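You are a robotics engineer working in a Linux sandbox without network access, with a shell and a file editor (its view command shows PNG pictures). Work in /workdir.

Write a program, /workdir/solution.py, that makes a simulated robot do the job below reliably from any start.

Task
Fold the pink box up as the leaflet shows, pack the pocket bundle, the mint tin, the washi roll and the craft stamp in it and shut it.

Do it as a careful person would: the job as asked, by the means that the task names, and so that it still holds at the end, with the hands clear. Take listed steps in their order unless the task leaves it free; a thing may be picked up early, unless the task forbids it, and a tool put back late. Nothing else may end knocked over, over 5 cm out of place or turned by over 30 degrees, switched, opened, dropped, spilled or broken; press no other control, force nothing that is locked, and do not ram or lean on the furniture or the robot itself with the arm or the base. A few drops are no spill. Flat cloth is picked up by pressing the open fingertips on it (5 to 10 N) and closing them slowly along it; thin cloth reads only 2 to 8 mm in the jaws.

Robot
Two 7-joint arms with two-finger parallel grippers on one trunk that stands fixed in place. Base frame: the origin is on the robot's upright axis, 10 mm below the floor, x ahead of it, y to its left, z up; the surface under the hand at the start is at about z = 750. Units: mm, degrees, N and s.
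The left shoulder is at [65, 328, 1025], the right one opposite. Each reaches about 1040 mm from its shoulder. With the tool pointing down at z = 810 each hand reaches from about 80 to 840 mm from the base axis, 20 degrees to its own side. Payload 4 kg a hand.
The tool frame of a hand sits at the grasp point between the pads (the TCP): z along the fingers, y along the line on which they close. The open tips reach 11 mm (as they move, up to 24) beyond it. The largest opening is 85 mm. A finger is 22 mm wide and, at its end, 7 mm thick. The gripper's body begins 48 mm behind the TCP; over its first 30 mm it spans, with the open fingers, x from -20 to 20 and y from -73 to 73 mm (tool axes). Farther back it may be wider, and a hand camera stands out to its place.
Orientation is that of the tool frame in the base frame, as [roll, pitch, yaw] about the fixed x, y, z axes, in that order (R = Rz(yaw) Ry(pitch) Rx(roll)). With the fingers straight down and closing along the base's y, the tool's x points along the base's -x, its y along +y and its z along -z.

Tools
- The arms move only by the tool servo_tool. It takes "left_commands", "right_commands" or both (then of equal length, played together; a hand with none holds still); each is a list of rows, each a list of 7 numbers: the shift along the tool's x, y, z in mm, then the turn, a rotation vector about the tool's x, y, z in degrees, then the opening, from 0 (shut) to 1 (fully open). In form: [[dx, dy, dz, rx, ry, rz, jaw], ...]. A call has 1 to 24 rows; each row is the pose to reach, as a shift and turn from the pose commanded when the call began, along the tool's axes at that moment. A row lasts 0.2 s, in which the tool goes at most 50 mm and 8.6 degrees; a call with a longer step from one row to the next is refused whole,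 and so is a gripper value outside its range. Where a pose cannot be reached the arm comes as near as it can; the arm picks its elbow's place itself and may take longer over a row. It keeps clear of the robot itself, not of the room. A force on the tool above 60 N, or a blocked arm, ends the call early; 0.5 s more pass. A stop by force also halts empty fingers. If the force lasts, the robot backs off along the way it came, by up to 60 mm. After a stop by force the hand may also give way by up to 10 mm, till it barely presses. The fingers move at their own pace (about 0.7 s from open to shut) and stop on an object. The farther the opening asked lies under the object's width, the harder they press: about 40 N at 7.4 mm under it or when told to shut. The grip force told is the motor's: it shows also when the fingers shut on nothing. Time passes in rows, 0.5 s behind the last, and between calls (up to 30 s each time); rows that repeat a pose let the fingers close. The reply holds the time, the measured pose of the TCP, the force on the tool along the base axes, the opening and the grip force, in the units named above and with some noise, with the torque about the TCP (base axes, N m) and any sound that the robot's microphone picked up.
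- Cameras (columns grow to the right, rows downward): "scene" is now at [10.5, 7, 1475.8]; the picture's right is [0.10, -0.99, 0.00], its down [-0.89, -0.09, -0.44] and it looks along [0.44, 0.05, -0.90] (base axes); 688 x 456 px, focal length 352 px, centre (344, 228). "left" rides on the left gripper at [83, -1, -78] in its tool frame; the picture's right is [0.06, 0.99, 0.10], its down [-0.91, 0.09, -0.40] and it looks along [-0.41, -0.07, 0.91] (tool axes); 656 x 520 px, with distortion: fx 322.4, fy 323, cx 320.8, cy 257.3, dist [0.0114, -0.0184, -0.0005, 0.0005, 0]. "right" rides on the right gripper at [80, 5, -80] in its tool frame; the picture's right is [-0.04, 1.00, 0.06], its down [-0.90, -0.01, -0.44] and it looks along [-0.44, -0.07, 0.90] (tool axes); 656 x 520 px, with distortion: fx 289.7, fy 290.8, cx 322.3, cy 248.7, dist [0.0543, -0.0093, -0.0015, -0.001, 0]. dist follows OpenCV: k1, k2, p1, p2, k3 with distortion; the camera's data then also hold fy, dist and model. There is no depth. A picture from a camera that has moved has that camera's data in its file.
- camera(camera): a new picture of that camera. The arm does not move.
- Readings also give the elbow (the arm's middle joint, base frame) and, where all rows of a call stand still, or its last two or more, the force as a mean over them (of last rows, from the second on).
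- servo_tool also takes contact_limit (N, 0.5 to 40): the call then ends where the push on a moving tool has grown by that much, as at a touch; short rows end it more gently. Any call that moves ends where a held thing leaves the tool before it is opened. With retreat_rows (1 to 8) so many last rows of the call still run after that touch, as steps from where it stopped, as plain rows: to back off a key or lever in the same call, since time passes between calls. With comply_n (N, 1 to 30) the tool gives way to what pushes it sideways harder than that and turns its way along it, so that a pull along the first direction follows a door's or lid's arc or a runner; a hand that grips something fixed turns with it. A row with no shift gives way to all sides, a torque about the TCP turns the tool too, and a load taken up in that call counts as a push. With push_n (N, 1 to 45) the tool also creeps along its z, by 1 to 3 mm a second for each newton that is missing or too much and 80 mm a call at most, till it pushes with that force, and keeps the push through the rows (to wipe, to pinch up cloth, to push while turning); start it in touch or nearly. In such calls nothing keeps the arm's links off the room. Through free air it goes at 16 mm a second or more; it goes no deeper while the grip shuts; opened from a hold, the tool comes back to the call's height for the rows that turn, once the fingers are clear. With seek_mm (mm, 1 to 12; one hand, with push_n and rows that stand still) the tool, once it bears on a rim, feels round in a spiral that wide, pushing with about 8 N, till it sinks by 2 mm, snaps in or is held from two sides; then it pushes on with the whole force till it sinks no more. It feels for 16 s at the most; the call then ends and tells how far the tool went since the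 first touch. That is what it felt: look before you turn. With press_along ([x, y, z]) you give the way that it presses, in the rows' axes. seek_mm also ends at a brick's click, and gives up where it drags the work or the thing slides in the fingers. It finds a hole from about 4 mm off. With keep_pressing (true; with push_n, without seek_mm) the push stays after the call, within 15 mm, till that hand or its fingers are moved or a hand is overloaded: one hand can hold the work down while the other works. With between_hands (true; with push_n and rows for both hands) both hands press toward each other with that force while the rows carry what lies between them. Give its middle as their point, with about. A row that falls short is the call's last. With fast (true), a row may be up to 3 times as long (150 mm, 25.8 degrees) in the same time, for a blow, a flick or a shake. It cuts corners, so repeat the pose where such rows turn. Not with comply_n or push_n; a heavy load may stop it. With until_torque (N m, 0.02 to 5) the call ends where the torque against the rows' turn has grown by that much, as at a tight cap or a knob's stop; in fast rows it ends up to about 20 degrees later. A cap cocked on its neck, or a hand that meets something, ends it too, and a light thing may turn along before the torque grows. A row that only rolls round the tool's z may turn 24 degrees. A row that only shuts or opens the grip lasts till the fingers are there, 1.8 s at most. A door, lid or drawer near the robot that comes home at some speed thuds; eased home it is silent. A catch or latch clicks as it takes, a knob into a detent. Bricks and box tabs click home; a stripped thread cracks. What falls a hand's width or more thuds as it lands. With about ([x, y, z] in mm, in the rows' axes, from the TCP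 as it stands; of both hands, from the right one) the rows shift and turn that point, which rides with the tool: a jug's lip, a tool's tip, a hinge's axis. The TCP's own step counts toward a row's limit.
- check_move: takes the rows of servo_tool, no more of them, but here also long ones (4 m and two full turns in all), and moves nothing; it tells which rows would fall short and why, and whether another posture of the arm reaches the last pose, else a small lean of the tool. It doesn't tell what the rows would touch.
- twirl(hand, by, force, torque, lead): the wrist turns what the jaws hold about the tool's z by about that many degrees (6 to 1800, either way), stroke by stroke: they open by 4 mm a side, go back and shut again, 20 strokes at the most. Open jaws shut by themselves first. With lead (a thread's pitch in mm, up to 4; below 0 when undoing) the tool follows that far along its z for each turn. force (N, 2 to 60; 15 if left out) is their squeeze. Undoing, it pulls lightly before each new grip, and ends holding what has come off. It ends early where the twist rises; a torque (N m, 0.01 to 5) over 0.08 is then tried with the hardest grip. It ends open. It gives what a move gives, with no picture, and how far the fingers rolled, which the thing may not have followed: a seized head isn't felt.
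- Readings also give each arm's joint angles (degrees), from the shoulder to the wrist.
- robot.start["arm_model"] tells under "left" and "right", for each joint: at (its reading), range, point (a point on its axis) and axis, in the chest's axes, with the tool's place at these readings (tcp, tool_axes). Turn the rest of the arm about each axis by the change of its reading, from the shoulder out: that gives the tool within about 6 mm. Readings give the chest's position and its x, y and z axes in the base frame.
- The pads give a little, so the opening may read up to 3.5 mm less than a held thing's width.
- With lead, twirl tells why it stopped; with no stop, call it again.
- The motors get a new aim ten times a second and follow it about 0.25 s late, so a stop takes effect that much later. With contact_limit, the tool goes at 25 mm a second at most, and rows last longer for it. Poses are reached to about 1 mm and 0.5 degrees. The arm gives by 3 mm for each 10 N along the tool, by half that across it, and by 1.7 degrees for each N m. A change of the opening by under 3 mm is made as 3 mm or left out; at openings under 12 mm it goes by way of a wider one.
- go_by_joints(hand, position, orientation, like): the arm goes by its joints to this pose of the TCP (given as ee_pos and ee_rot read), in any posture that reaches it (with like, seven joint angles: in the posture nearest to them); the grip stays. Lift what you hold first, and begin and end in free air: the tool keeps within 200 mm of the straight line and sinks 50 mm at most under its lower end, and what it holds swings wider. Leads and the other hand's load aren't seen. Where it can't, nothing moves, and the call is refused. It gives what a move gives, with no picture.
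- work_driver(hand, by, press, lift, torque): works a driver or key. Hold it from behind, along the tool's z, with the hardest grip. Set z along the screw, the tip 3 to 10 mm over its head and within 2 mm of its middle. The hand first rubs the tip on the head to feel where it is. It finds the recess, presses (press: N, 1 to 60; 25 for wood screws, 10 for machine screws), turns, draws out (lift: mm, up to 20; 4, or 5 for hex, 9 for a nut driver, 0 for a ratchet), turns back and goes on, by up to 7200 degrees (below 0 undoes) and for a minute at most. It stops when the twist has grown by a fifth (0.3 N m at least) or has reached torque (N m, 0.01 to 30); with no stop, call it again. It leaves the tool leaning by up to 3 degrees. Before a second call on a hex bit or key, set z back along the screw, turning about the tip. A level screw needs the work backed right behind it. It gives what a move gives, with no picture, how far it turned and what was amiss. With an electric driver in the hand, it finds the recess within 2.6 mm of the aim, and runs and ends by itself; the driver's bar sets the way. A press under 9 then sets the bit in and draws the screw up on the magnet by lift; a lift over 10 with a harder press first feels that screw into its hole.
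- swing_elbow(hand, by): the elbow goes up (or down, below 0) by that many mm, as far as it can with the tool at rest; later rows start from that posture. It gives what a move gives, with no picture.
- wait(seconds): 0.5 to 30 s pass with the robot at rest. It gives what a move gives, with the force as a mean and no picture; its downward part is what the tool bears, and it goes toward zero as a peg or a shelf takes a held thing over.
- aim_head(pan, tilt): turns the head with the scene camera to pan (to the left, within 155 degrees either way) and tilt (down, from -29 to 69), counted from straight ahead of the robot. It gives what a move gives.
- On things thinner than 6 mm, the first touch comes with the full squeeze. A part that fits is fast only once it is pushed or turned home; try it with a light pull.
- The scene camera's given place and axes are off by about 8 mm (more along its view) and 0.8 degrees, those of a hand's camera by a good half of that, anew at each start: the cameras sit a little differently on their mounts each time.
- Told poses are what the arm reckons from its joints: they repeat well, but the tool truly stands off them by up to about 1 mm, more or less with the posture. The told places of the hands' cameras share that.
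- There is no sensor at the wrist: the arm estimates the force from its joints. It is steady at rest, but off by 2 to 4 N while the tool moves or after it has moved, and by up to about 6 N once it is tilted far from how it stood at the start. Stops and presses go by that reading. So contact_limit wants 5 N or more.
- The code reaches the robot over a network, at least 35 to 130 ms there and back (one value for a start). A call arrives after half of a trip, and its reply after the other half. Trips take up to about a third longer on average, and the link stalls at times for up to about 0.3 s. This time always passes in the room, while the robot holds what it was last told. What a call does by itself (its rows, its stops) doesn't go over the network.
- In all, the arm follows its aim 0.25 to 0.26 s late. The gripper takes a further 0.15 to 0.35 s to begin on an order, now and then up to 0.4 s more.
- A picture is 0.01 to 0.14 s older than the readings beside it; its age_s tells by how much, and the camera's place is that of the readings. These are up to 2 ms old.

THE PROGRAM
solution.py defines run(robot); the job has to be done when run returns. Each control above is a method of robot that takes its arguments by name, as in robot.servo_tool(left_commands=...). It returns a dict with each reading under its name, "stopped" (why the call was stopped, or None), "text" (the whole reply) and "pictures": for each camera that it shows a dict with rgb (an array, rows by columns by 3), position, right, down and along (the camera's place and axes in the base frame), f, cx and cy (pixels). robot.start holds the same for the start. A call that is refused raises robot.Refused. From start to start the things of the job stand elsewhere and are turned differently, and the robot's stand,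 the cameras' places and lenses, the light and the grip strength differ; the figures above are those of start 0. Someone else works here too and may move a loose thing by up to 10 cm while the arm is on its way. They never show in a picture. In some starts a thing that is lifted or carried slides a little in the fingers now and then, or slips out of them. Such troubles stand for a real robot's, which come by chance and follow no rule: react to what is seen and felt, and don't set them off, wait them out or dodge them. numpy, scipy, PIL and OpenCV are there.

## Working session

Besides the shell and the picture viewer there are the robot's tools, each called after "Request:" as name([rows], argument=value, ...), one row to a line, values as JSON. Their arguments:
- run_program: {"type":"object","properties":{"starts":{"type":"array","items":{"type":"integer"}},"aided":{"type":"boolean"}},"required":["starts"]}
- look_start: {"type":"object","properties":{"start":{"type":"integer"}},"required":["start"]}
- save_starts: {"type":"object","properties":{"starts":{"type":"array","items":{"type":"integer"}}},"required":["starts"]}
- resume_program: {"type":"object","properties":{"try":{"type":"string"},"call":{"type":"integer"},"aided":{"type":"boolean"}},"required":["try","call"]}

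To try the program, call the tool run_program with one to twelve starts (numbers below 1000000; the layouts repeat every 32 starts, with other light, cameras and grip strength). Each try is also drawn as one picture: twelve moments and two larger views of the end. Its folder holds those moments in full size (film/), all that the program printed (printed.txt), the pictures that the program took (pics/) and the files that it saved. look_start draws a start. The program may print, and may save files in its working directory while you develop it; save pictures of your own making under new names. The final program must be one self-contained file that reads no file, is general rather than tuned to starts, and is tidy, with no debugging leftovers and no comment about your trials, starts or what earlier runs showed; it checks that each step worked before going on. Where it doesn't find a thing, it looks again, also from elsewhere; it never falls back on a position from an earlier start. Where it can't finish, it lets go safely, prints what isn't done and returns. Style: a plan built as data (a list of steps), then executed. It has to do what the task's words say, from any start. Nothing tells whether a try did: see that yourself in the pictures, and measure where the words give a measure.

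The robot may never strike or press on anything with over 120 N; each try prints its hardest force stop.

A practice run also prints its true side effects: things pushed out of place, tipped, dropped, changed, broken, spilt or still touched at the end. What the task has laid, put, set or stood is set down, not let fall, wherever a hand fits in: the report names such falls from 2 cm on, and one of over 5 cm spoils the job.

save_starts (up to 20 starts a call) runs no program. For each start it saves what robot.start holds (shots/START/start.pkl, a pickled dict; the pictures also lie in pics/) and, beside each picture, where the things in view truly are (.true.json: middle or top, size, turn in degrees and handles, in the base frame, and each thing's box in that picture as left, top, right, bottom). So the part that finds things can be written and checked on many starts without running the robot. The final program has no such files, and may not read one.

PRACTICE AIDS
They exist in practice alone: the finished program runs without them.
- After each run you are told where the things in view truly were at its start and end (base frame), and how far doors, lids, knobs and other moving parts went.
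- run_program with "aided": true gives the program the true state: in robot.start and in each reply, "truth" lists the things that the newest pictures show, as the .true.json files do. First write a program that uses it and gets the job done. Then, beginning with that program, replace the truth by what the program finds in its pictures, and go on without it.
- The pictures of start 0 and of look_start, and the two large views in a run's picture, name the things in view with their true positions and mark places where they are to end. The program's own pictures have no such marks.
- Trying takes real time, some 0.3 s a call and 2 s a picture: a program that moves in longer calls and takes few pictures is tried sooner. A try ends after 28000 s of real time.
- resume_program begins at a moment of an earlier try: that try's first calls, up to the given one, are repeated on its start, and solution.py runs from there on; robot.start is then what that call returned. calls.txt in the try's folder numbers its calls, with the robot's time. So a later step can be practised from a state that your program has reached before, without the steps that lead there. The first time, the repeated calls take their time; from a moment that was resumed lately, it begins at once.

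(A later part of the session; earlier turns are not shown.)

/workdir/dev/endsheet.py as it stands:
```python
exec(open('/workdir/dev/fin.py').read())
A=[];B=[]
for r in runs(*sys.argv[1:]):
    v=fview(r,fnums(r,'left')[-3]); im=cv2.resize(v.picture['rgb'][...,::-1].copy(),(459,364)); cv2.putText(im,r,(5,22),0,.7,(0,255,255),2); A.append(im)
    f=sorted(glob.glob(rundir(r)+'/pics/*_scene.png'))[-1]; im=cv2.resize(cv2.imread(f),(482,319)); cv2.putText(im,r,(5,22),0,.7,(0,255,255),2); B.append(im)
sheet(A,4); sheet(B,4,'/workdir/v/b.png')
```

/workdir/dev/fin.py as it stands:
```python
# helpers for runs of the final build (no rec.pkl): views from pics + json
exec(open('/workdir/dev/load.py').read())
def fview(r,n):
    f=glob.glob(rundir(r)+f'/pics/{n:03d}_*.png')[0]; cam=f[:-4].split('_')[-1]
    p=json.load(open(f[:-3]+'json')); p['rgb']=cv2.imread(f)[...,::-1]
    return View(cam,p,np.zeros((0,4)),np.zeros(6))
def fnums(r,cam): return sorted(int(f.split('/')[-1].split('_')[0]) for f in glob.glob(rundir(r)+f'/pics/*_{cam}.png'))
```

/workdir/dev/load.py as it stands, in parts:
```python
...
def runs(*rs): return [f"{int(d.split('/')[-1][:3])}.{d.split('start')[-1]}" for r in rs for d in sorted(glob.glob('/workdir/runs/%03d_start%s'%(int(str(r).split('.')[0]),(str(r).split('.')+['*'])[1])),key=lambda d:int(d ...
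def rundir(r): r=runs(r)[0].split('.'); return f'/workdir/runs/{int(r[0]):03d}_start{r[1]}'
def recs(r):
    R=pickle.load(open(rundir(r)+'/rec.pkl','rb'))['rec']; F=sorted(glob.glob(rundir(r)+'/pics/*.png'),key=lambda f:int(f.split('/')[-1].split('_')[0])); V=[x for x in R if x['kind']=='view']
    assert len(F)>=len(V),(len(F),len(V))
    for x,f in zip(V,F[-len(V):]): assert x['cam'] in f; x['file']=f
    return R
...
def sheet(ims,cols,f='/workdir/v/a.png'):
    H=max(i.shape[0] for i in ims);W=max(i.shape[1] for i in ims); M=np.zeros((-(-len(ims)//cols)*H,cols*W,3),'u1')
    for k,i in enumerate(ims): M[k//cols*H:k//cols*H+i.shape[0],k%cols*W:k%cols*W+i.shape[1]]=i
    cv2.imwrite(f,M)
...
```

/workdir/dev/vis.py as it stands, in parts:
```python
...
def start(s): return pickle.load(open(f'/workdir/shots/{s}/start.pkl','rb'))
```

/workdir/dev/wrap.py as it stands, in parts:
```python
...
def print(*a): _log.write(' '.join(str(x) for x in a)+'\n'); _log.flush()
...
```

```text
truly, parts that move: pink box left front ear turns from 90 (shut) to 0 (open) degrees: -0 at the start, -20.5 to 156.5 on the way, 89.6 at the end; pink box front wall turns from 90 (shut) to 0 (open) degrees: -0 at the start, -0.1 to 91.5 on the way, 89.4 at the end; pink box left side turns from 90 (shut) to 0 (open) degrees: -0 at the start, -0 to 143.5 on the way, 89.7 at the end; pink box wall top turns from 90 (shut) to 0 (open) degrees: -0 at the start, -0.3 to 93.9 on the way, 90.7 at the end; pink box inner wall turns from 90 (shut) to 0 (open) degrees: 0 at the start, 0 to 121.9 on the way, 88.5 at the end; pink box right front ear turns from 90 (shut) to 0 (open) degrees: -0 at the start, -22.5 to 158.8 on the way, 89.6 at the end; pink box left back ear turns from 90 (shut) to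 0 (open) degrees: 0 at the start, -20.5 to 159.9 on the way, 89.5 at the end; pink box right side turns from 90 (shut) to 0 (open) degrees: -0 at the start, -0 to 144.2 on the way, 89.7 at the end
done: clear the view
done: find the flat box
done: lay it square
done: check the cameras
done: fold the near side up
done: make room behind
done: fold the far side up
done: fold the far back ear in
done: fold the near back ear in
done: fold the far front ear in
done: fold the near front ear in
done: raise the front wall
done: roll it over till its tabs catch
done: draw the lid into reach
done: fold the near wing up
done: make room behind the lid
done: fold the far wing up
done: fold the flap up
done: raise the back wall
done: look for the things
done: pack the pocket bundle
done: pack the mint tin
done: pack the washi roll
done: pack the craft stamp
done: shut the lid

start 10585: the program ran to its end; ended at 846 s after 427 calls; force stops 0; side effects: none; picture: runs/090_start10585/film.png
truly, at the start (base frame, mm): pink box middle [465.0, -213.0, 741.0], turned 145.0 degrees; pocket bundle middle [503.0, 210.0, 750.0], turned -97.0 degrees; pink box inside top [464.0, -214.0, 743.0], turned 145.0 degrees; mint tin middle [419.0, 222.0, 751.0], turned 15.0 degrees; washi roll middle [522.0, 69.0, 749.0], turned -6.0 degrees; craft stamp middle [390.0, 101.0, 750.0], turned 98.0 degrees; pink box front wall middle [523.0, -130.0, 741.0], turned to -0.0 degrees (shut 90.0, open 0.0); pink box wall top middle [539.0, -107.0, 741.0], turned to -0.0 degrees (shut 90.0, open 0.0); pink box left side middle [551.0, -274.0, 741.0], turned to -0.0 degrees (shut 90.0, open 0.0); pink box left front ear middle [611.0, -190.0, 741.0], turned to -0.0 degrees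 (shut 90.0, open 0.0); pink box inner wall middle [555.0, -85.0, 741.0], turned to 0.0 degrees (shut 90.0, open 0.0); pink box right side middle [378.0, -151.0, 741.0], turned to -0.0 degrees (shut 90.0, open 0.0); pink box right front ear middle [438.0, -68.0, 741.0], turned to -0.0 degrees (shut 90.0, open 0.0); pink box back wall middle [406.0, -295.0, 741.0], turned to -0.0 degrees (shut 90.0, open 0.0); leaflet middle [747.0, -313.0, 873.0], turned -105.0 degrees; pink box left back ear middle [493.0, -356.0, 741.0], turned to 0.0 degrees (shut 90.0, open 0.0)
truly, at the end (base frame, mm): pink box middle [432.0, -77.0, 741.0], turned 175.0 degrees; pink box inside top [431.0, -79.0, 743.0], turned 175.0 degrees; pink box wall top middle [438.0, -4.0, 790.0], turned to 91.1 degrees (shut 90.0, open 0.0); pink box front wall middle [439.0, -1.0, 766.0], turned to 89.4 degrees (shut 90.0, open 0.0); pink box lid flap middle [438.0, -12.0, 770.0], turned to 86.9 degrees (shut 90.0, open 0.0); pink box inner wall middle [438.0, -8.0, 766.0], turned to 88.1 degrees (shut 90.0, open 0.0); pink box back wall middle [424.0, -154.0, 766.0], turned to 87.4 degrees (shut 90.0, open 0.0); pink box left back ear middle [479.0, -155.0, 766.0], turned to 89.5 degrees (shut 90.0, open 0.0); pink box lid middle [431.0, -84.0, 790.0], turned to 92.8 degrees (shut 90.0, open 0.0); pink box right lid wing middle [356.0, -74.0, 772.0], turned to 94.3 degrees (shut 90.0, open 0.0); pink box right side middle [350.0, -69.0, 766.0], turned to 89.7 degrees (shut 90.0, open 0.0); pink box left lid wing middle [508.0, -88.0, 771.0], turned to 89.8 degrees (shut 90.0, open 0.0); pink box left side middle [513.0, -85.0, 766.0], turned to 89.7 degrees (shut 90.0, open 0.0); leaflet middle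 [747.0, -313.0, 873.0], turned -105.0 degrees
truly, parts that move: pink box front wall turns from 90 (shut) to 0 (open) degrees: -0 at the start, -0 to 93.1 on the way, 89.4 at the end; pink box wall top turns from 90 (shut) to 0 (open) degrees: -0 at the start, -0.1 to 94.4 on the way, 91.1 at the end; pink box left side turns from 90 (shut) to 0 (open) degrees: -0 at the start, -0 to 144.7 on the way, 89.7 at the end; pink box left front ear turns from 90 (shut) to 0 (open) degrees: -0 at the start, -23.9 to 158.7 on the way, 89.6 at the end; pink box inner wall turns from 90 (shut) to 0 (open) degrees: 0 at the start, 0 to 122 on the way, 88.1 at the end; pink box right side turns from 90 (shut) to 0 (open) degrees: -0 at the start, -0 to 144.4 on the way, 89.7 at the end; pink box right front ear turns from 90 (shut) to 0 (open) degrees: -0 at the start, -23.1 to 159.6 on the way, 89.6 at the end; pink box back wall turns from 90 (shut) to 0 (open) degrees: -0 at the start, -0.1 to 90.5 on the way, 87.4 at the end
done: clear the view
done: find the flat box
done: lay it square
done: check the cameras
done: fold the near side up
done: make room behind
done: fold the far side up
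done: fold the far back ear in
done: fold the near back ear in
done: fold the far front ear in
done: fold the near front ear in
done: raise the front wall
done: roll it over till its tabs catch
done: draw the lid into reach
done: fold the near wing up
done: make room behind the lid
done: fold the far wing up
done: fold the flap up
done: raise the back wall
done: look for the things
done: pack the pocket bundle
done: pack the mint tin
done: pack the washi roll
done: pack the craft stamp
done: shut the lid

start 10906: the program ran to its end; ended at 836 s after 424 calls; force stops 0; side effects: none; picture: runs/090_start10906/film.png
truly, at the start (base frame, mm): pink box middle [468.0, -2.0, 750.0], turned -162.0 degrees; pocket bundle middle [533.0, 327.0, 758.0], turned -67.0 degrees; pink box inside top [468.0, -3.0, 752.0], turned -162.0 degrees; mint tin middle [485.0, 252.0, 759.0], turned 30.0 degrees; washi roll middle [436.0, 322.0, 758.0], turned -16.0 degrees; craft stamp middle [429.0, 230.0, 759.0], turned 91.0 degrees; pink box right side middle [367.0, -34.0, 750.0], turned to -0.0 degrees (shut 90.0, open 0.0); pink box right front ear middle [335.0, 63.0, 750.0], turned to -0.0 degrees (shut 90.0, open 0.0); pink box right back ear middle [398.0, -130.0, 750.0], turned to 0.0 degrees (shut 90.0, open 0.0); pink box front wall middle [437.0, 95.0, 750.0], turned to -0.0 degrees (shut 90.0, open 0.0); pink box back wall middle [499.0, -98.0, 750.0], turned to -0.0 degrees (shut 90.0, open 0.0); pink box wall top middle [428.0, 121.0, 750.0], turned to -0.0 degrees (shut 90.0, open 0.0); pink box inner wall middle [420.0, 147.0, 750.0], turned to 0.0 degrees (shut 90.0, open 0.0); pink box left side middle [569.0, 31.0, 750.0], turned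 to -0.0 degrees (shut 90.0, open 0.0); pink box right lid wing middle [438.0, -222.0, 750.0], turned to 0.0 degrees (shut 90.0, open 0.0); pink box left front ear middle [537.0, 128.0, 750.0], turned to -0.0 degrees (shut 90.0, open 0.0)
truly, at the end (base frame, mm): pink box middle [452.0, 26.0, 750.0], turned -174.0 degrees; pink box inside top [452.0, 25.0, 752.0], turned -174.0 degrees; pink box wall top middle [444.0, 99.0, 799.0], turned to 91.5 degrees (shut 90.0, open 0.0); pink box front wall middle [444.0, 103.0, 775.0], turned to 89.4 degrees (shut 90.0, open 0.0); pink box lid flap middle [445.0, 91.0, 780.0], turned to 87.2 degrees (shut 90.0, open 0.0); pink box inner wall middle [444.0, 96.0, 775.0], turned to 87.7 degrees (shut 90.0, open 0.0); pink box back wall middle [461.0, -51.0, 775.0], turned to 87.4 degrees (shut 90.0, open 0.0); pink box lid middle [453.0, 19.0, 800.0], turned to 92.4 degrees (shut 90.0, open 0.0); pink box right lid wing middle [376.0, 14.0, 781.0], turned to 90.4 degrees (shut 90.0, open 0.0); pink box right side middle [371.0, 17.0, 775.0], turned to 89.7 degrees (shut 90.0, open 0.0); pink box left side middle [533.0, 35.0, 775.0], turned to 89.7 degrees (shut 90.0, open 0.0); leaflet middle [825.0, 60.0, 882.0], turned -98.0 degrees
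truly, parts that move: pink box right side turns from 90 (shut) to 0 (open) degrees: -0 at the start, -0 to 143.6 on the way, 89.7 at the end; pink box right front ear turns from 90 (shut) to 0 (open) degrees: -0 at the start, -20.9 to 159.5 on the way, 89.6 at the end; pink box right back ear turns from 90 (shut) to 0 (open) degrees: 0 at the start, -20.9 to 159.4 on the way, 89.5 at the end; pink box front wall turns from 90 (shut) to 0 (open) degrees: -0 at the start, -0.1 to 91.6 on the way, 89.4 at the end; pink box back wall turns from 90 (shut) to 0 (open) degrees: -0 at the start, -0.1 to 90.5 on the way, 87.4 at the end; pink box wall top turns from 90 (shut) to 0 (open) degrees: -0 at the start, -0.1 to 94.2 on the way, 91.5 at the end; pink box inner wall turns from 90 (shut) to 0 (open) degrees: 0 at the start, 0 to 121.8 on the way, 87.7 at the end; pink box left side turns from 90 (shut) to 0 (open) degrees: -0 at the start, -0 to 143.8 on the way, 89.7 at the end
done: clear the view
done: find the flat box
done: lay it square
done: check the cameras
done: fold the near side up
done: make room behind
done: fold the far side up
done: fold the far back ear in
done: fold the near back ear in
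done: fold the far front ear in
done: fold the near front ear in
done: raise the front wall
done: roll it over till its tabs catch
done: draw the lid into reach
done: fold the near wing up
done: make room behind the lid
done: fold the far wing up
done: fold the flap up
done: raise the back wall
done: look for the things
done: pack the pocket bundle
done: pack the mint tin
done: pack the washi roll
done: pack the craft stamp
done: shut the lid

start 11227: the program ran to its end; ended at 900 s after 448 calls; force stops 0; side effects: none; picture: runs/090_start11227/film.png
truly, at the start (base frame, mm): pink box middle [509.0, -174.0, 745.0], turned -177.0 degrees; pocket bundle middle [471.0, 60.0, 752.0], turned -129.0 degrees; pink box inside top [509.0, -176.0, 746.0], turned -177.0 degrees; mint tin middle [594.0, 47.0, 753.0], turned 1.0 degrees; washi roll middle [515.0, 181.0, 752.0], turned 10.0 degrees; craft stamp middle [573.0, 133.0, 753.0], turned 42.0 degrees; pink box right side middle [403.0, -180.0, 745.0], turned to -0.0 degrees (shut 90.0, open 0.0); pink box right back ear middle [408.0, -280.0, 745.0], turned to 0.0 degrees (shut 90.0, open 0.0); pink box right front ear middle [398.0, -77.0, 745.0], turned to -0.0 degrees (shut 90.0, open 0.0); pink box back wall middle [514.0, -276.0, 745.0], turned to -0.0 degrees (shut 90.0, open 0.0); pink box front wall middle [504.0, -73.0, 745.0], turned to -0.0 degrees (shut 90.0, open 0.0); pink box wall top middle [502.0, -45.0, 745.0], turned to -0.0 degrees (shut 90.0, open 0.0); pink box inner wall middle [501.0, -18.0, 745.0], turned to 0.0 degrees (shut 90.0, open 0.0); pink box left side middle [615.0, -169.0, 745.0], turned to -0.0 degrees (shut 90.0, open 0.0); pink box right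 lid wing middle [423.0, -379.0, 745.0], turned to 0.0 degrees (shut 90.0, open 0.0); pink box lid middle [518.0, -371.0, 745.0], turned to 0.0 degrees (shut 90.0, open 0.0)
truly, at the end (base frame, mm): pink box middle [443.0, -96.0, 745.0], turned 174.0 degrees; pink box inside top [443.0, -98.0, 746.0], turned 174.0 degrees; pink box wall top middle [451.0, -23.0, 794.0], turned to 90.7 degrees (shut 90.0, open 0.0); pink box front wall middle [452.0, -19.0, 769.0], turned to 89.4 degrees (shut 90.0, open 0.0); pink box back wall middle [435.0, -173.0, 769.0], turned to 87.5 degrees (shut 90.0, open 0.0); pink box inner wall middle [451.0, -27.0, 769.0], turned to 88.4 degrees (shut 90.0, open 0.0); pink box lid flap middle [450.0, -31.0, 772.0], turned to 86.5 degrees (shut 90.0, open 0.0); pink box left back ear middle [489.0, -175.0, 769.0], turned to 89.5 degrees (shut 90.0, open 0.0); pink box lid middle [442.0, -103.0, 793.0], turned to 93.2 degrees (shut 90.0, open 0.0); pink box right lid wing middle [368.0, -92.0, 774.0], turned to 95.5 degrees (shut 90.0, open 0.0); pink box right side middle [362.0, -87.0, 769.0], turned to 89.7 degrees (shut 90.0, open 0.0); pink box left lid wing middle [519.0, -108.0, 774.0], turned to 89.6 degrees (shut 90.0, open 0.0); pink box left side middle [524.0, -105.0, 769.0], turned to 89.6 degrees (shut 90.0, open 0.0); leaflet middle [778.0, -255.0, 876.0], turned -85.0 degrees
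truly, parts that move: pink box right side turns from 90 (shut) to 0 (open) degrees: -0 at the start, -0 to 144.2 on the way, 89.7 at the end; pink box right back ear turns from 90 (shut) to 0 (open) degrees: 0 at the start, -22.4 to 157.9 on the way, 89.4 at the end; pink box right front ear turns from 90 (shut) to 0 (open) degrees: -0 at the start, -22.5 to 161.3 on the way, 89.6 at the end; pink box back wall turns from 90 (shut) to 0 (open) degrees: -0 at the start, -0.1 to 90.5 on the way, 87.5 at the end; pink box front wall turns from 90 (shut) to 0 (open) degrees: -0 at the start, -0.1 to 93.1 on the way, 89.4 at the end; pink box wall top turns from 90 (shut) to 0 (open) degrees: -0 at the start, -0.1 to 93.9 on the way, 90.7 at the end; pink box inner wall turns from 90 (shut) to 0 (open) degrees: 0 at the start, 0 to 121.9 on the way, 88.4 at the end; pink box left side turns from 90 (shut) to 0 (open) degrees: -0 at the start, -0 to 143.3 on the way, 89.6 at the end
done: clear the view
done: find the flat box
done: lay it square
done: check the cameras
done: fold the near side up
done: make room behind
done: fold the far side up
done: fold the far back ear in
done: fold the near back ear in
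done: fold the far front ear in
done: fold the near front ear in
done: raise the front wall
done: roll it over till its tabs catch
done: draw the lid into reach
done: fold the near wing up
done: make room behind the lid
done: fold the far wing up
done: fold the flap up
done: raise the back wall
done: look for the things
done: pack the pocket bundle
done: pack the mint tin
done: pack the washi roll
done: pack the craft stamp
done: shut the lid

start 11869: the program ran to its end; ended at 869 s after 425 calls; force stops 0; side effects: none; picture: runs/090_start11869/film.png
truly, at the start (base frame, mm): pink box middle [482.0, -221.0, 751.0], turned -172.0 degrees; pocket bundle middle [516.0, 86.0, 758.0], turned 132.0 degrees; pink box inside top [483.0, -222.0, 752.0], turned -172.0 degrees; mint tin middle [391.0, 212.0, 758.0], turned 4.0 degrees; washi roll middle [413.0, 89.0, 758.0], turned -27.0 degrees; craft stamp middle [468.0, 205.0, 759.0], turned 113.0 degrees; pink box back wall middle [496.0, -321.0, 751.0], turned to -0.0 degrees (shut 90.0, open 0.0); pink box right side middle [377.0, -235.0, 751.0], turned to -0.0 degrees (shut 90.0, open 0.0); pink box right back ear middle [391.0, -335.0, 751.0], turned to 0.0 degrees (shut 90.0, open 0.0); pink box left side middle [588.0, -207.0, 751.0], turned to -0.0 degrees (shut 90.0, open 0.0); pink box left back ear middle [601.0, -307.0, 751.0], turned to 0.0 degrees (shut 90.0, open 0.0); pink box inner wall middle [462.0, -66.0, 751.0], turned to 0.0 degrees (shut 90.0, open 0.0); pink box front wall middle [469.0, -120.0, 751.0], turned to -0.0 degrees (shut 90.0, open 0.0); pink box lid middle [509.0, -416.0, 751.0], turned to 0.0 degrees (shut 90.0, open 0.0); pink box right front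 ear middle [364.0, -133.0, 751.0], turned to -0.0 degrees (shut 90.0, open 0.0); pink box right lid wing middle [414.0, -432.0, 751.0], turned to 0.0 degrees (shut 90.0, open 0.0)
truly, at the end (base frame, mm): pink box middle [458.0, -79.0, 751.0], turned -176.0 degrees; pink box inside top [458.0, -81.0, 752.0], turned -176.0 degrees; pink box wall top middle [453.0, -6.0, 800.0], turned to 90.8 degrees (shut 90.0, open 0.0); pink box front wall middle [453.0, -3.0, 775.0], turned to 89.4 degrees (shut 90.0, open 0.0); pink box lid flap middle [453.0, -14.0, 780.0], turned to 87.2 degrees (shut 90.0, open 0.0); pink box inner wall middle [453.0, -10.0, 775.0], turned to 88.4 degrees (shut 90.0, open 0.0); pink box back wall middle [463.0, -157.0, 775.0], turned to 87.4 degrees (shut 90.0, open 0.0); pink box left back ear middle [517.0, -149.0, 775.0], turned to 89.4 degrees (shut 90.0, open 0.0); pink box lid middle [458.0, -87.0, 800.0], turned to 92.4 degrees (shut 90.0, open 0.0); pink box right lid wing middle [381.0, -89.0, 781.0], turned to 90.5 degrees (shut 90.0, open 0.0); pink box right side middle [376.0, -85.0, 775.0], turned to 89.7 degrees (shut 90.0, open 0.0); pink box left lid wing middle [532.0, -78.0, 781.0], turned to 97.7 degrees (shut 90.0, open 0.0); pink box left side middle [539.0, -74.0, 775.0], turned to 89.7 degrees (shut 90.0, open 0.0); leaflet middle [858.0, -186.0, 882.0], turned -91.0 degrees
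truly, parts that move: pink box back wall turns from 90 (shut) to 0 (open) degrees: -0 at the start, -0.1 to 90.5 on the way, 87.4 at the end; pink box right side turns from 90 (shut) to 0 (open) degrees: -0 at the start, -0 to 142.9 on the way, 89.7 at the end; pink box right back ear turns from 90 (shut) to 0 (open) degrees: 0 at the start, -19 to 159.7 on the way, 89.5 at the end; pink box left side turns from 90 (shut) to 0 (open) degrees: -0 at the start, -0 to 143.9 on the way, 89.7 at the end; pink box left back ear turns from 90 (shut) to 0 (open) degrees: 0 at the start, -21.5 to 160.4 on the way, 89.4 at the end; pink box inner wall turns from 90 (shut) to 0 (open) degrees: 0 at the start, 0 to 123.2 on the way, 88.4 at the end; pink box front wall turns from 90 (shut) to 0 (open) degrees: -0 at the start, -0.1 to 93.1 on the way, 89.4 at the end; pink box lid turns from 90 (shut) to 0 (open) degrees: 0 at the start, -0.6 to 92.5 on the way, 92.4 at the end
done: clear the view
done: find the flat box
done: lay it square
done: check the cameras
done: fold the near side up
done: make room behind
done: fold the far side up
done: fold the far back ear in
done: fold the near back ear in
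done: fold the far front ear in
done: fold the near front ear in
done: raise the front wall
done: roll it over till its tabs catch
done: draw the lid into reach
done: fold the near wing up
done: make room behind the lid
done: fold the far wing up
done: fold the flap up
done: raise the back wall
done: look for the things
done: pack the pocket bundle
done: pack the mint tin
done: pack the washi roll
done: pack the craft stamp
done: shut the lid

start 12190: the program ran to its end; ended at 938 s after 447 calls; force stops 0; side effects: none; picture: runs/090_start12190/film.png
truly, at the start (base frame, mm): pink box middle [578.0, -211.0, 740.0], turned -153.0 degrees; pocket bundle middle [505.0, 184.0, 748.0], turned 38.0 degrees; pink box inside top [579.0, -212.0, 741.0], turned -153.0 degrees; mint tin middle [582.0, 112.0, 749.0], turned -16.0 degrees; washi roll middle [627.0, 223.0, 747.0], turned -1.0 degrees; craft stamp middle [485.0, 97.0, 748.0], turned -39.0 degrees; pink box front wall middle [533.0, -120.0, 740.0], turned to -0.0 degrees (shut 90.0, open 0.0); pink box right front ear middle [438.0, -167.0, 740.0], turned to -0.0 degrees (shut 90.0, open 0.0); pink box right side middle [483.0, -258.0, 740.0], turned to -0.0 degrees (shut 90.0, open 0.0); pink box wall top middle [520.0, -95.0, 740.0], turned to -0.0 degrees (shut 90.0, open 0.0); pink box inner wall middle [508.0, -71.0, 740.0], turned to 0.0 degrees (shut 90.0, open 0.0); pink box back wall middle [624.0, -301.0, 740.0], turned to -0.0 degrees (shut 90.0, open 0.0); pink box left front ear middle [627.0, -71.0, 740.0], turned to -0.0 degrees (shut 90.0, open 0.0); pink box left side middle [673.0, -163.0, 740.0], turned to -0.0 degrees (shut 90.0, open 0.0); pink box right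 back ear middle [529.0, -348.0, 740.0], turned to 0.0 degrees (shut 90.0, open 0.0); pink box left back ear middle [718.0, -253.0, 740.0], turned to 0.0 degrees (shut 90.0, open 0.0)
truly, at the end (base frame, mm): pink box middle [510.0, -57.0, 740.0], turned -176.0 degrees; pink box inside top [511.0, -58.0, 741.0], turned -176.0 degrees; pink box wall top middle [505.0, 17.0, 789.0], turned to 90.8 degrees (shut 90.0, open 0.0); pink box front wall middle [505.0, 20.0, 765.0], turned to 89.4 degrees (shut 90.0, open 0.0); pink box lid flap middle [506.0, 8.0, 769.0], turned to 87.2 degrees (shut 90.0, open 0.0); pink box back wall middle [516.0, -134.0, 765.0], turned to 87.4 degrees (shut 90.0, open 0.0); pink box inner wall middle [505.0, 13.0, 765.0], turned to 88.4 degrees (shut 90.0, open 0.0); pink box lid middle [511.0, -64.0, 789.0], turned to 92.5 degrees (shut 90.0, open 0.0); pink box right lid wing middle [434.0, -66.0, 770.0], turned to 90.0 degrees (shut 90.0, open 0.0); pink box right side middle [429.0, -63.0, 765.0], turned to 89.6 degrees (shut 90.0, open 0.0); pink box left side middle [592.0, -51.0, 765.0], turned to 89.6 degrees (shut 90.0, open 0.0); leaflet middle [879.0, -112.0, 871.0], turned -73.0 degrees
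truly, parts that move: pink box front wall turns from 90 (shut) to 0 (open) degrees: -0 at the start, -0.1 to 92.6 on the way, 89.4 at the end; pink box right front ear turns from 90 (shut) to 0 (open) degrees: -0 at the start, -19.3 to 160.3 on the way, 89.6 at the end; pink box right side turns from 90 (shut) to 0 (open) degrees: -0 at the start, -0 to 143 on the way, 89.6 at the end; pink box wall top turns from 90 (shut) to 0 (open) degrees: -0 at the start, -0.1 to 93.9 on the way, 90.8 at the end; pink box inner wall turns from 90 (shut) to 0 (open) degrees: 0 at the start, 0 to 122.1 on the way, 88.4 at the end; pink box back wall turns from 90 (shut) to 0 (open) degrees: -0 at the start, -0.1 to 90.5 on the way, 87.4 at the end; pink box left front ear turns from 90 (shut) to 0 (open) degrees: -0 at the start, -20.5 to 155.9 on the way, 89.6 at the end; pink box left side turns from 90 (shut) to 0 (open) degrees: -0 at the start, -0 to 143.5 on the way, 89.6 at the end
done: clear the view
done: find the flat box
done: lay it square
done: check the cameras
done: fold the near side up
done: make room behind
done: fold the far side up
done: fold the far back ear in
done: fold the near back ear in
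done: fold the far front ear in
done: fold the near front ear in
done: raise the front wall
done: roll it over till its tabs catch
done: draw the lid into reach
done: fold the near wing up
done: make room behind the lid
done: fold the far wing up
done: fold the flap up
done: raise the back wall
done: look for the things
done: pack the pocket bundle
done: pack the mint tin
pack the washi roll: a move was stopped (stopped in row 11 (left hand): the held thing left the tool; the commanded pose is now the measured one)
done: pack the washi roll
done: pack the craft stamp
done: shut the lid

start 12511: the program ran to its end; ended at 832 s after 425 calls; force stops 0; side effects: none; picture: runs/090_start12511/film.png
truly, at the start (base frame, mm): pink box middle [349.0, -284.0, 737.0], turned 172.0 degrees; pocket bundle middle [387.0, 167.0, 745.0], turned -78.0 degrees; pink box inside top [348.0, -286.0, 738.0], turned 172.0 degrees; mint tin middle [512.0, 138.0, 745.0], turned -20.0 degrees; washi roll middle [343.0, 52.0, 744.0], turned -23.0 degrees; craft stamp middle [512.0, 33.0, 745.0], turned 29.0 degrees; leaflet middle [721.0, -244.0, 868.0], turned -97.0 degrees; pink box left side middle [454.0, -299.0, 737.0], turned to -0.0 degrees (shut 90.0, open 0.0); pink box left front ear middle [468.0, -197.0, 737.0], turned to -0.0 degrees (shut 90.0, open 0.0); pink box left back ear middle [440.0, -398.0, 737.0], turned to 0.0 degrees (shut 90.0, open 0.0); pink box front wall middle [363.0, -184.0, 737.0], turned to -0.0 degrees (shut 90.0, open 0.0); pink box wall top middle [367.0, -156.0, 737.0], turned to -0.0 degrees (shut 90.0, open 0.0); pink box back wall middle [335.0, -384.0, 737.0], turned to -0.0 degrees (shut 90.0, open 0.0);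 pink box inner wall middle [371.0, -129.0, 737.0], turned to 0.0 degrees (shut 90.0, open 0.0); pink box left lid wing middle [415.0, -496.0, 737.0], turned to 0.0 degrees (shut 90.0, open 0.0); pink box lid middle [321.0, -479.0, 737.0], turned to 0.0 degrees (shut 90.0, open 0.0)
truly, at the end (base frame, mm): pink box middle [401.0, -116.0, 737.0], turned 176.0 degrees; pink box inside top [401.0, -117.0, 738.0], turned 176.0 degrees; pink box wall top middle [406.0, -42.0, 786.0], turned to 90.7 degrees (shut 90.0, open 0.0); pink box front wall middle [406.0, -39.0, 762.0], turned to 89.4 degrees (shut 90.0, open 0.0); pink box lid flap middle [405.0, -51.0, 766.0], turned to 87.2 degrees (shut 90.0, open 0.0); pink box inner wall middle [406.0, -46.0, 762.0], turned to 88.4 degrees (shut 90.0, open 0.0); pink box back wall middle [395.0, -193.0, 762.0], turned to 87.4 degrees (shut 90.0, open 0.0); pink box lid middle [400.0, -123.0, 786.0], turned to 92.4 degrees (shut 90.0, open 0.0); pink box right lid wing middle [326.0, -114.0, 768.0], turned to 96.7 degrees (shut 90.0, open 0.0); pink box right side middle [319.0, -110.0, 762.0], turned to 89.7 degrees (shut 90.0, open 0.0); pink box left side middle [482.0, -121.0, 762.0], turned to 89.7 degrees (shut 90.0, open 0.0); leaflet middle [721.0, -244.0, 868.0], turned -97.0 degrees
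truly, parts that move: pink box left side turns from 90 (shut) to 0 (open) degrees: -0 at the start, -0 to 144.4 on the way, 89.7 at the end; pink box left front ear turns from 90 (shut) to 0 (open) degrees: -0 at the start, -22.9 to 157.5 on the way, 89.6 at the end; pink box left back ear turns from 90 (shut) to 0 (open) degrees: 0 at the start, -22.9 to 156.8 on the way, 89.5 at the end; pink box front wall turns from 90 (shut) to 0 (open) degrees: -0 at the start, -0.1 to 93.3 on the way, 89.4 at the end; pink box wall top turns from 90 (shut) to 0 (open) degrees: -0 at the start, -0 to 94.1 on the way, 90.7 at the end; pink box back wall turns from 90 (shut) to 0 (open) degrees: -0 at the start, -0.1 to 90.5 on the way, 87.4 at the end; pink box inner wall turns from 90 (shut) to 0 (open) degrees: 0 at the start, 0 to 122.4 on the way, 88.4 at the end; pink box left lid wing turns from 90 (shut) to 0 (open) degrees: 0 at the start, 0 to 167.7 on the way, 89.8 at the end
done: clear the view
done: find the flat box
done: lay it square
done: check the cameras
done: fold the near side up
done: make room behind
done: fold the far side up
done: fold the far back ear in
done: fold the near back ear in
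done: fold the far front ear in
done: fold the near front ear in
done: raise the front wall
done: roll it over till its tabs catch
done: draw the lid into reach
done: fold the near wing up
done: make room behind the lid
done: fold the far wing up
done: fold the flap up
done: raise the back wall
done: look for the things
done: pack the pocket bundle
done: pack the mint tin
done: pack the washi roll
done: pack the craft stamp
done: shut the lid

start 12832: the program ran to its end; ended at 883 s after 444 calls; force stops 0; side effects: none; picture: runs/090_start12832/film.png
truly, at the start (base frame, mm): pink box middle [475.0, -96.0, 751.0], turned 148.0 degrees; pocket bundle middle [503.0, 318.0, 758.0], turned -71.0 degrees; pink box inside top [474.0, -98.0, 753.0], turned 148.0 degrees; mint tin middle [367.0, 308.0, 760.0], turned 6.0 degrees; washi roll middle [351.0, 201.0, 759.0], turned -7.0 degrees; craft stamp middle [517.0, 243.0, 760.0], turned 109.0 degrees; pink box right side middle [385.0, -40.0, 751.0], turned to -0.0 degrees (shut 90.0, open 0.0); pink box right front ear middle [440.0, 47.0, 751.0], turned to -0.0 degrees (shut 90.0, open 0.0); pink box right back ear middle [332.0, -125.0, 751.0], turned to 0.0 degrees (shut 90.0, open 0.0); pink box front wall middle [529.0, -11.0, 751.0], turned to -0.0 degrees (shut 90.0, open 0.0); pink box back wall middle [421.0, -182.0, 751.0], turned to -0.0 degrees (shut 90.0, open 0.0); pink box wall top middle [544.0, 13.0, 751.0], turned to -0.0 degrees (shut 90.0, open 0.0); pink box inner wall middle [558.0, 36.0, 751.0], turned to 0.0 degrees (shut 90.0, open 0.0); pink box right lid wing middle [287.0, -215.0, 751.0], turned to 0.0 degrees (shut 90.0, open 0.0); pink box left side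 middle [565.0, -153.0, 751.0], turned to -0.0 degrees (shut 90.0, open 0.0); pink box lid middle [370.0, -263.0, 751.0], turned to -0.0 degrees (shut 90.0, open 0.0)
truly, at the end (base frame, mm): pink box middle [405.0, 20.0, 751.0], turned -174.0 degrees; pink box inside top [406.0, 18.0, 753.0], turned -174.0 degrees; pink box wall top middle [398.0, 93.0, 800.0], turned to 91.0 degrees (shut 90.0, open 0.0); pink box front wall middle [397.0, 96.0, 776.0], turned to 89.4 degrees (shut 90.0, open 0.0); pink box lid flap middle [399.0, 85.0, 780.0], turned to 87.0 degrees (shut 90.0, open 0.0); pink box inner wall middle [398.0, 89.0, 776.0], turned to 88.2 degrees (shut 90.0, open 0.0); pink box back wall middle [413.0, -57.0, 776.0], turned to 87.5 degrees (shut 90.0, open 0.0); pink box left back ear middle [467.0, -47.0, 776.0], turned to 89.5 degrees (shut 90.0, open 0.0); pink box lid middle [406.0, 13.0, 800.0], turned to 92.6 degrees (shut 90.0, open 0.0); pink box right lid wing middle [332.0, 8.0, 782.0], turned to 98.8 degrees (shut 90.0, open 0.0); pink box right side middle [324.0, 12.0, 776.0], turned to 89.7 degrees (shut 90.0, open 0.0); pink box left lid wing middle [483.0, 24.0, 781.0], turned to 89.5 degrees (shut 90.0, open 0.0); pink box left side middle [487.0, 29.0, 776.0], turned to 89.7 degrees (shut 90.0, open 0.0); leaflet middle [743.0, -42.0, 882.0], turned -89.0 degrees
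truly, parts that move: pink box right side turns from 90 (shut) to 0 (open) degrees: -0 at the start, -0 to 144 on the way, 89.7 at the end; pink box right front ear turns from 90 (shut) to 0 (open) degrees: -0 at the start, -22.1 to 158.6 on the way, 89.6 at the end; pink box right back ear turns from 90 (shut) to 0 (open) degrees: 0 at the start, -22.1 to 158.6 on the way, 89.4 at the end; pink box front wall turns from 90 (shut) to 0 (open) degrees: -0 at the start, -0.1 to 91.7 on the way, 89.4 at the end; pink box back wall turns from 90 (shut) to 0 (open) degrees: -0 at the start, -0.1 to 90.5 on the way, 87.5 at the end; pink box wall top turns from 90 (shut) to 0 (open) degrees: -0 at the start, -0.2 to 94.2 on the way, 91 at the end; pink box inner wall turns from 90 (shut) to 0 (open) degrees: 0 at the start, 0 to 121.7 on the way, 88.2 at the end; pink box right lid wing turns from 90 (shut) to 0 (open) degrees: 0 at the start, 0 to 171.3 on the way, 98.8 at the end
done: clear the view
done: find the flat box
done: lay it square
done: check the cameras
done: fold the near side up
done: make room behind
done: fold the far side up
done: fold the far back ear in
done: fold the near back ear in
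done: fold the far front ear in
done: fold the near front ear in
done: raise the front wall
done: roll it over till its tabs catch
done: draw the lid into reach
done: fold the near wing up
done: make room behind the lid
done: fold the far wing up
done: fold the flap up
done: raise the back wall
done: look for the things
done: pack the pocket bundle
done: pack the mint tin
done: pack the washi roll
done: pack the craft stamp
done: shut the lid
```

```bash
cd /workdir && cmp solution.py dev/solution_088.py && cmp solution.py runs/090_start12832/solution.py && echo same && grep -nE "open\(|pickle|truth|imwrite|^import|^from" solution.py; python3 dev/endsheet.py 90 && cat > /tmp/t.py <<'E'
exec(open('/workdir/dev/fin.py').read())
a=cv2.imread('v/a.png');b=cv2.imread('v/b.png')
a,b=(cv2.resize(i,(1200,int(i.shape[0]*1200/i.shape[1])),interpolation=cv2.INTER_AREA) for i in (a,b))
cv2.imwrite('v/a.png',np.vstack([a,b]))
import re
ims=[]
for r in runs(88,89,90):
    F=sorted(glob.glob(rundir(r)+'/pics/*.png'))[:-8]
    s=''.join(f.split('_')[-1][0] for f in F); k=s.rindex('r')+1
    if r.startswith('90'): print(r,s[k:])
    m=re.search('l{7,}',s[k:])
    if m and r not in ('88.5515','89.8659','89.9301'):
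        for f in F[k+m.start():k+m.end()][(2 if m.start()>1 else 0):][:5]:
            im=cv2.resize(cv2.imread(f),(262,208),interpolation=cv2.INTER_AREA); cv2.putText(im,r+' '+f.split('/')[-1][:3],(5,16),0,.5,(0,255,255),1); ims.append(im)
sheet(ims,5,'/workdir/v/b.png')
E
python3 /tmp/t.py
```

```text
same
9:from collections import namedtuple
10:from contextlib import suppress
11:from functools import lru_cache
12:from itertools import combinations, product
14:import cv2
15:import numpy as np
16:from scipy.optimize import least_squares
17:from scipy.spatial.transform import Rotation
90.9622 sllsllllsllllsllllsll
90.9943 sllslllllsllllsllllsll
90.10264 sllslllllsllllsllllsll
90.10585 sllsllllsllllsllllsll
90.10906 sllsllllsllllsllllsll
90.11227 sllslllllsllllsllllsll
90.11869 sllsllllsllllsllllsll
90.12190 slllsllllsllllllllllsllllsll
90.12511 sllslllllsllllsllllsll
90.12832 sllslllllsllllsllllsll
```

View /workdir/v/a.png

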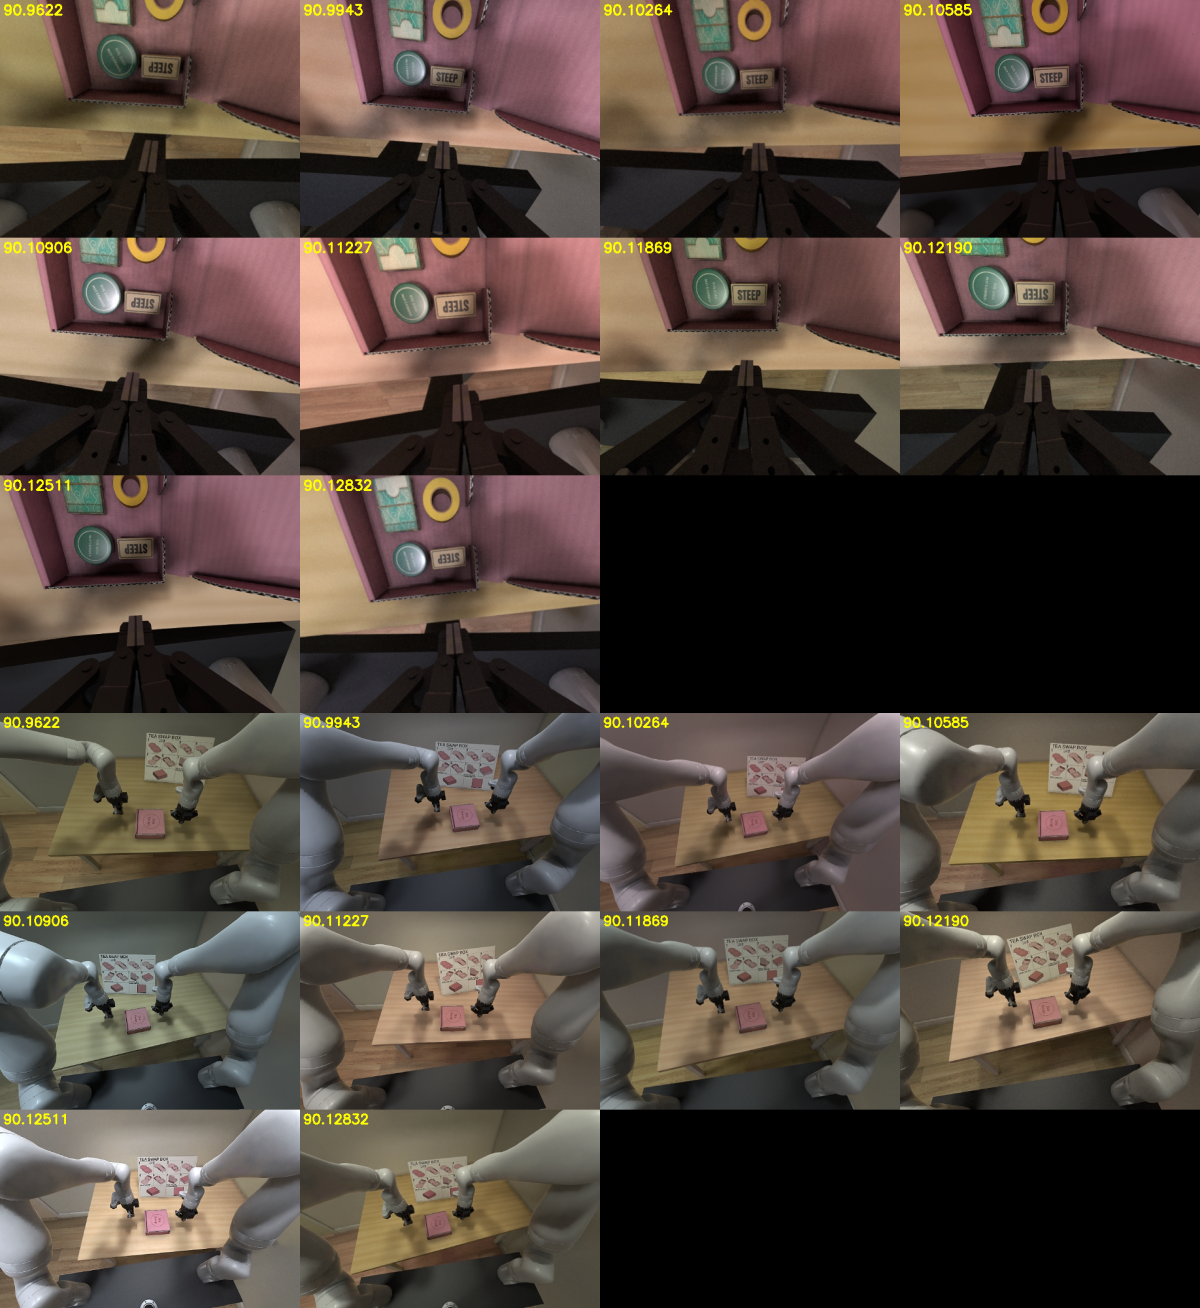

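View /workdir/v/b.png

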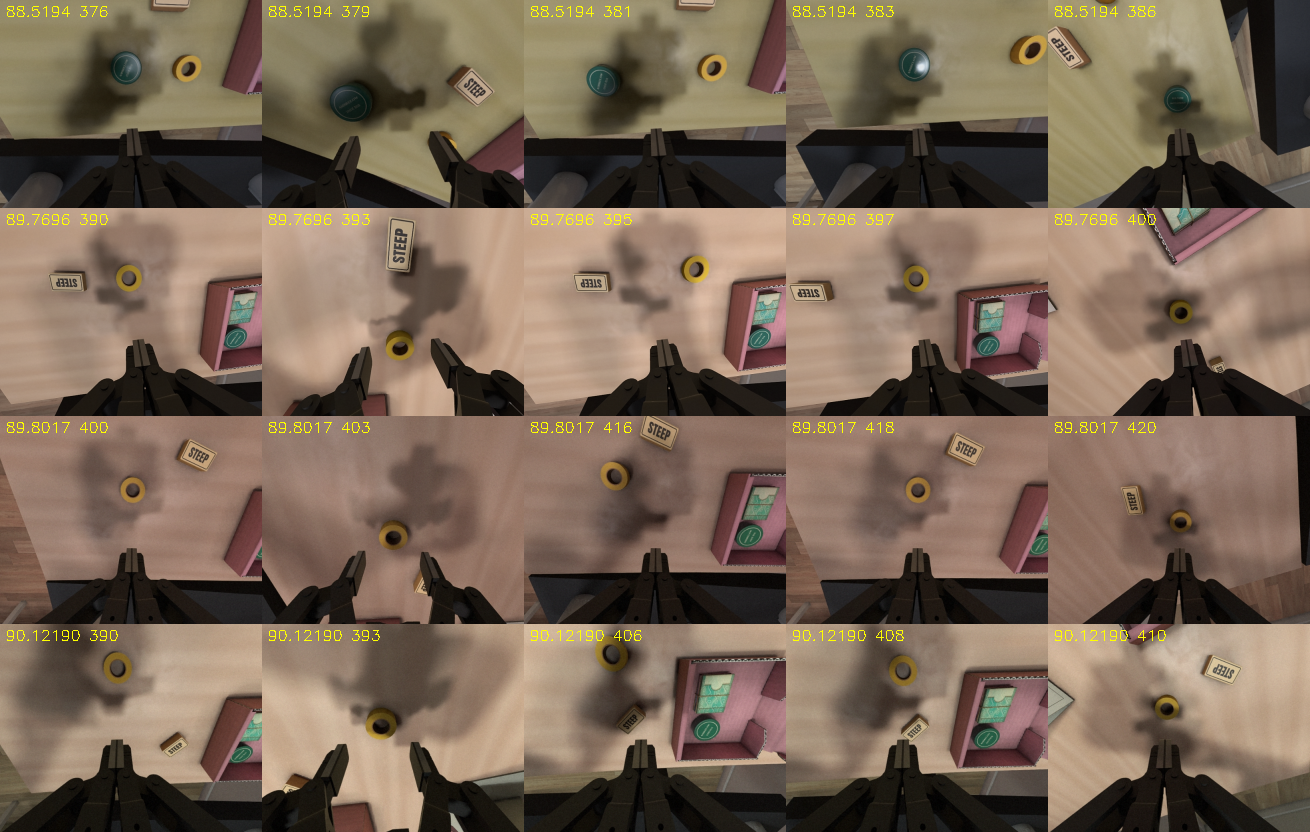

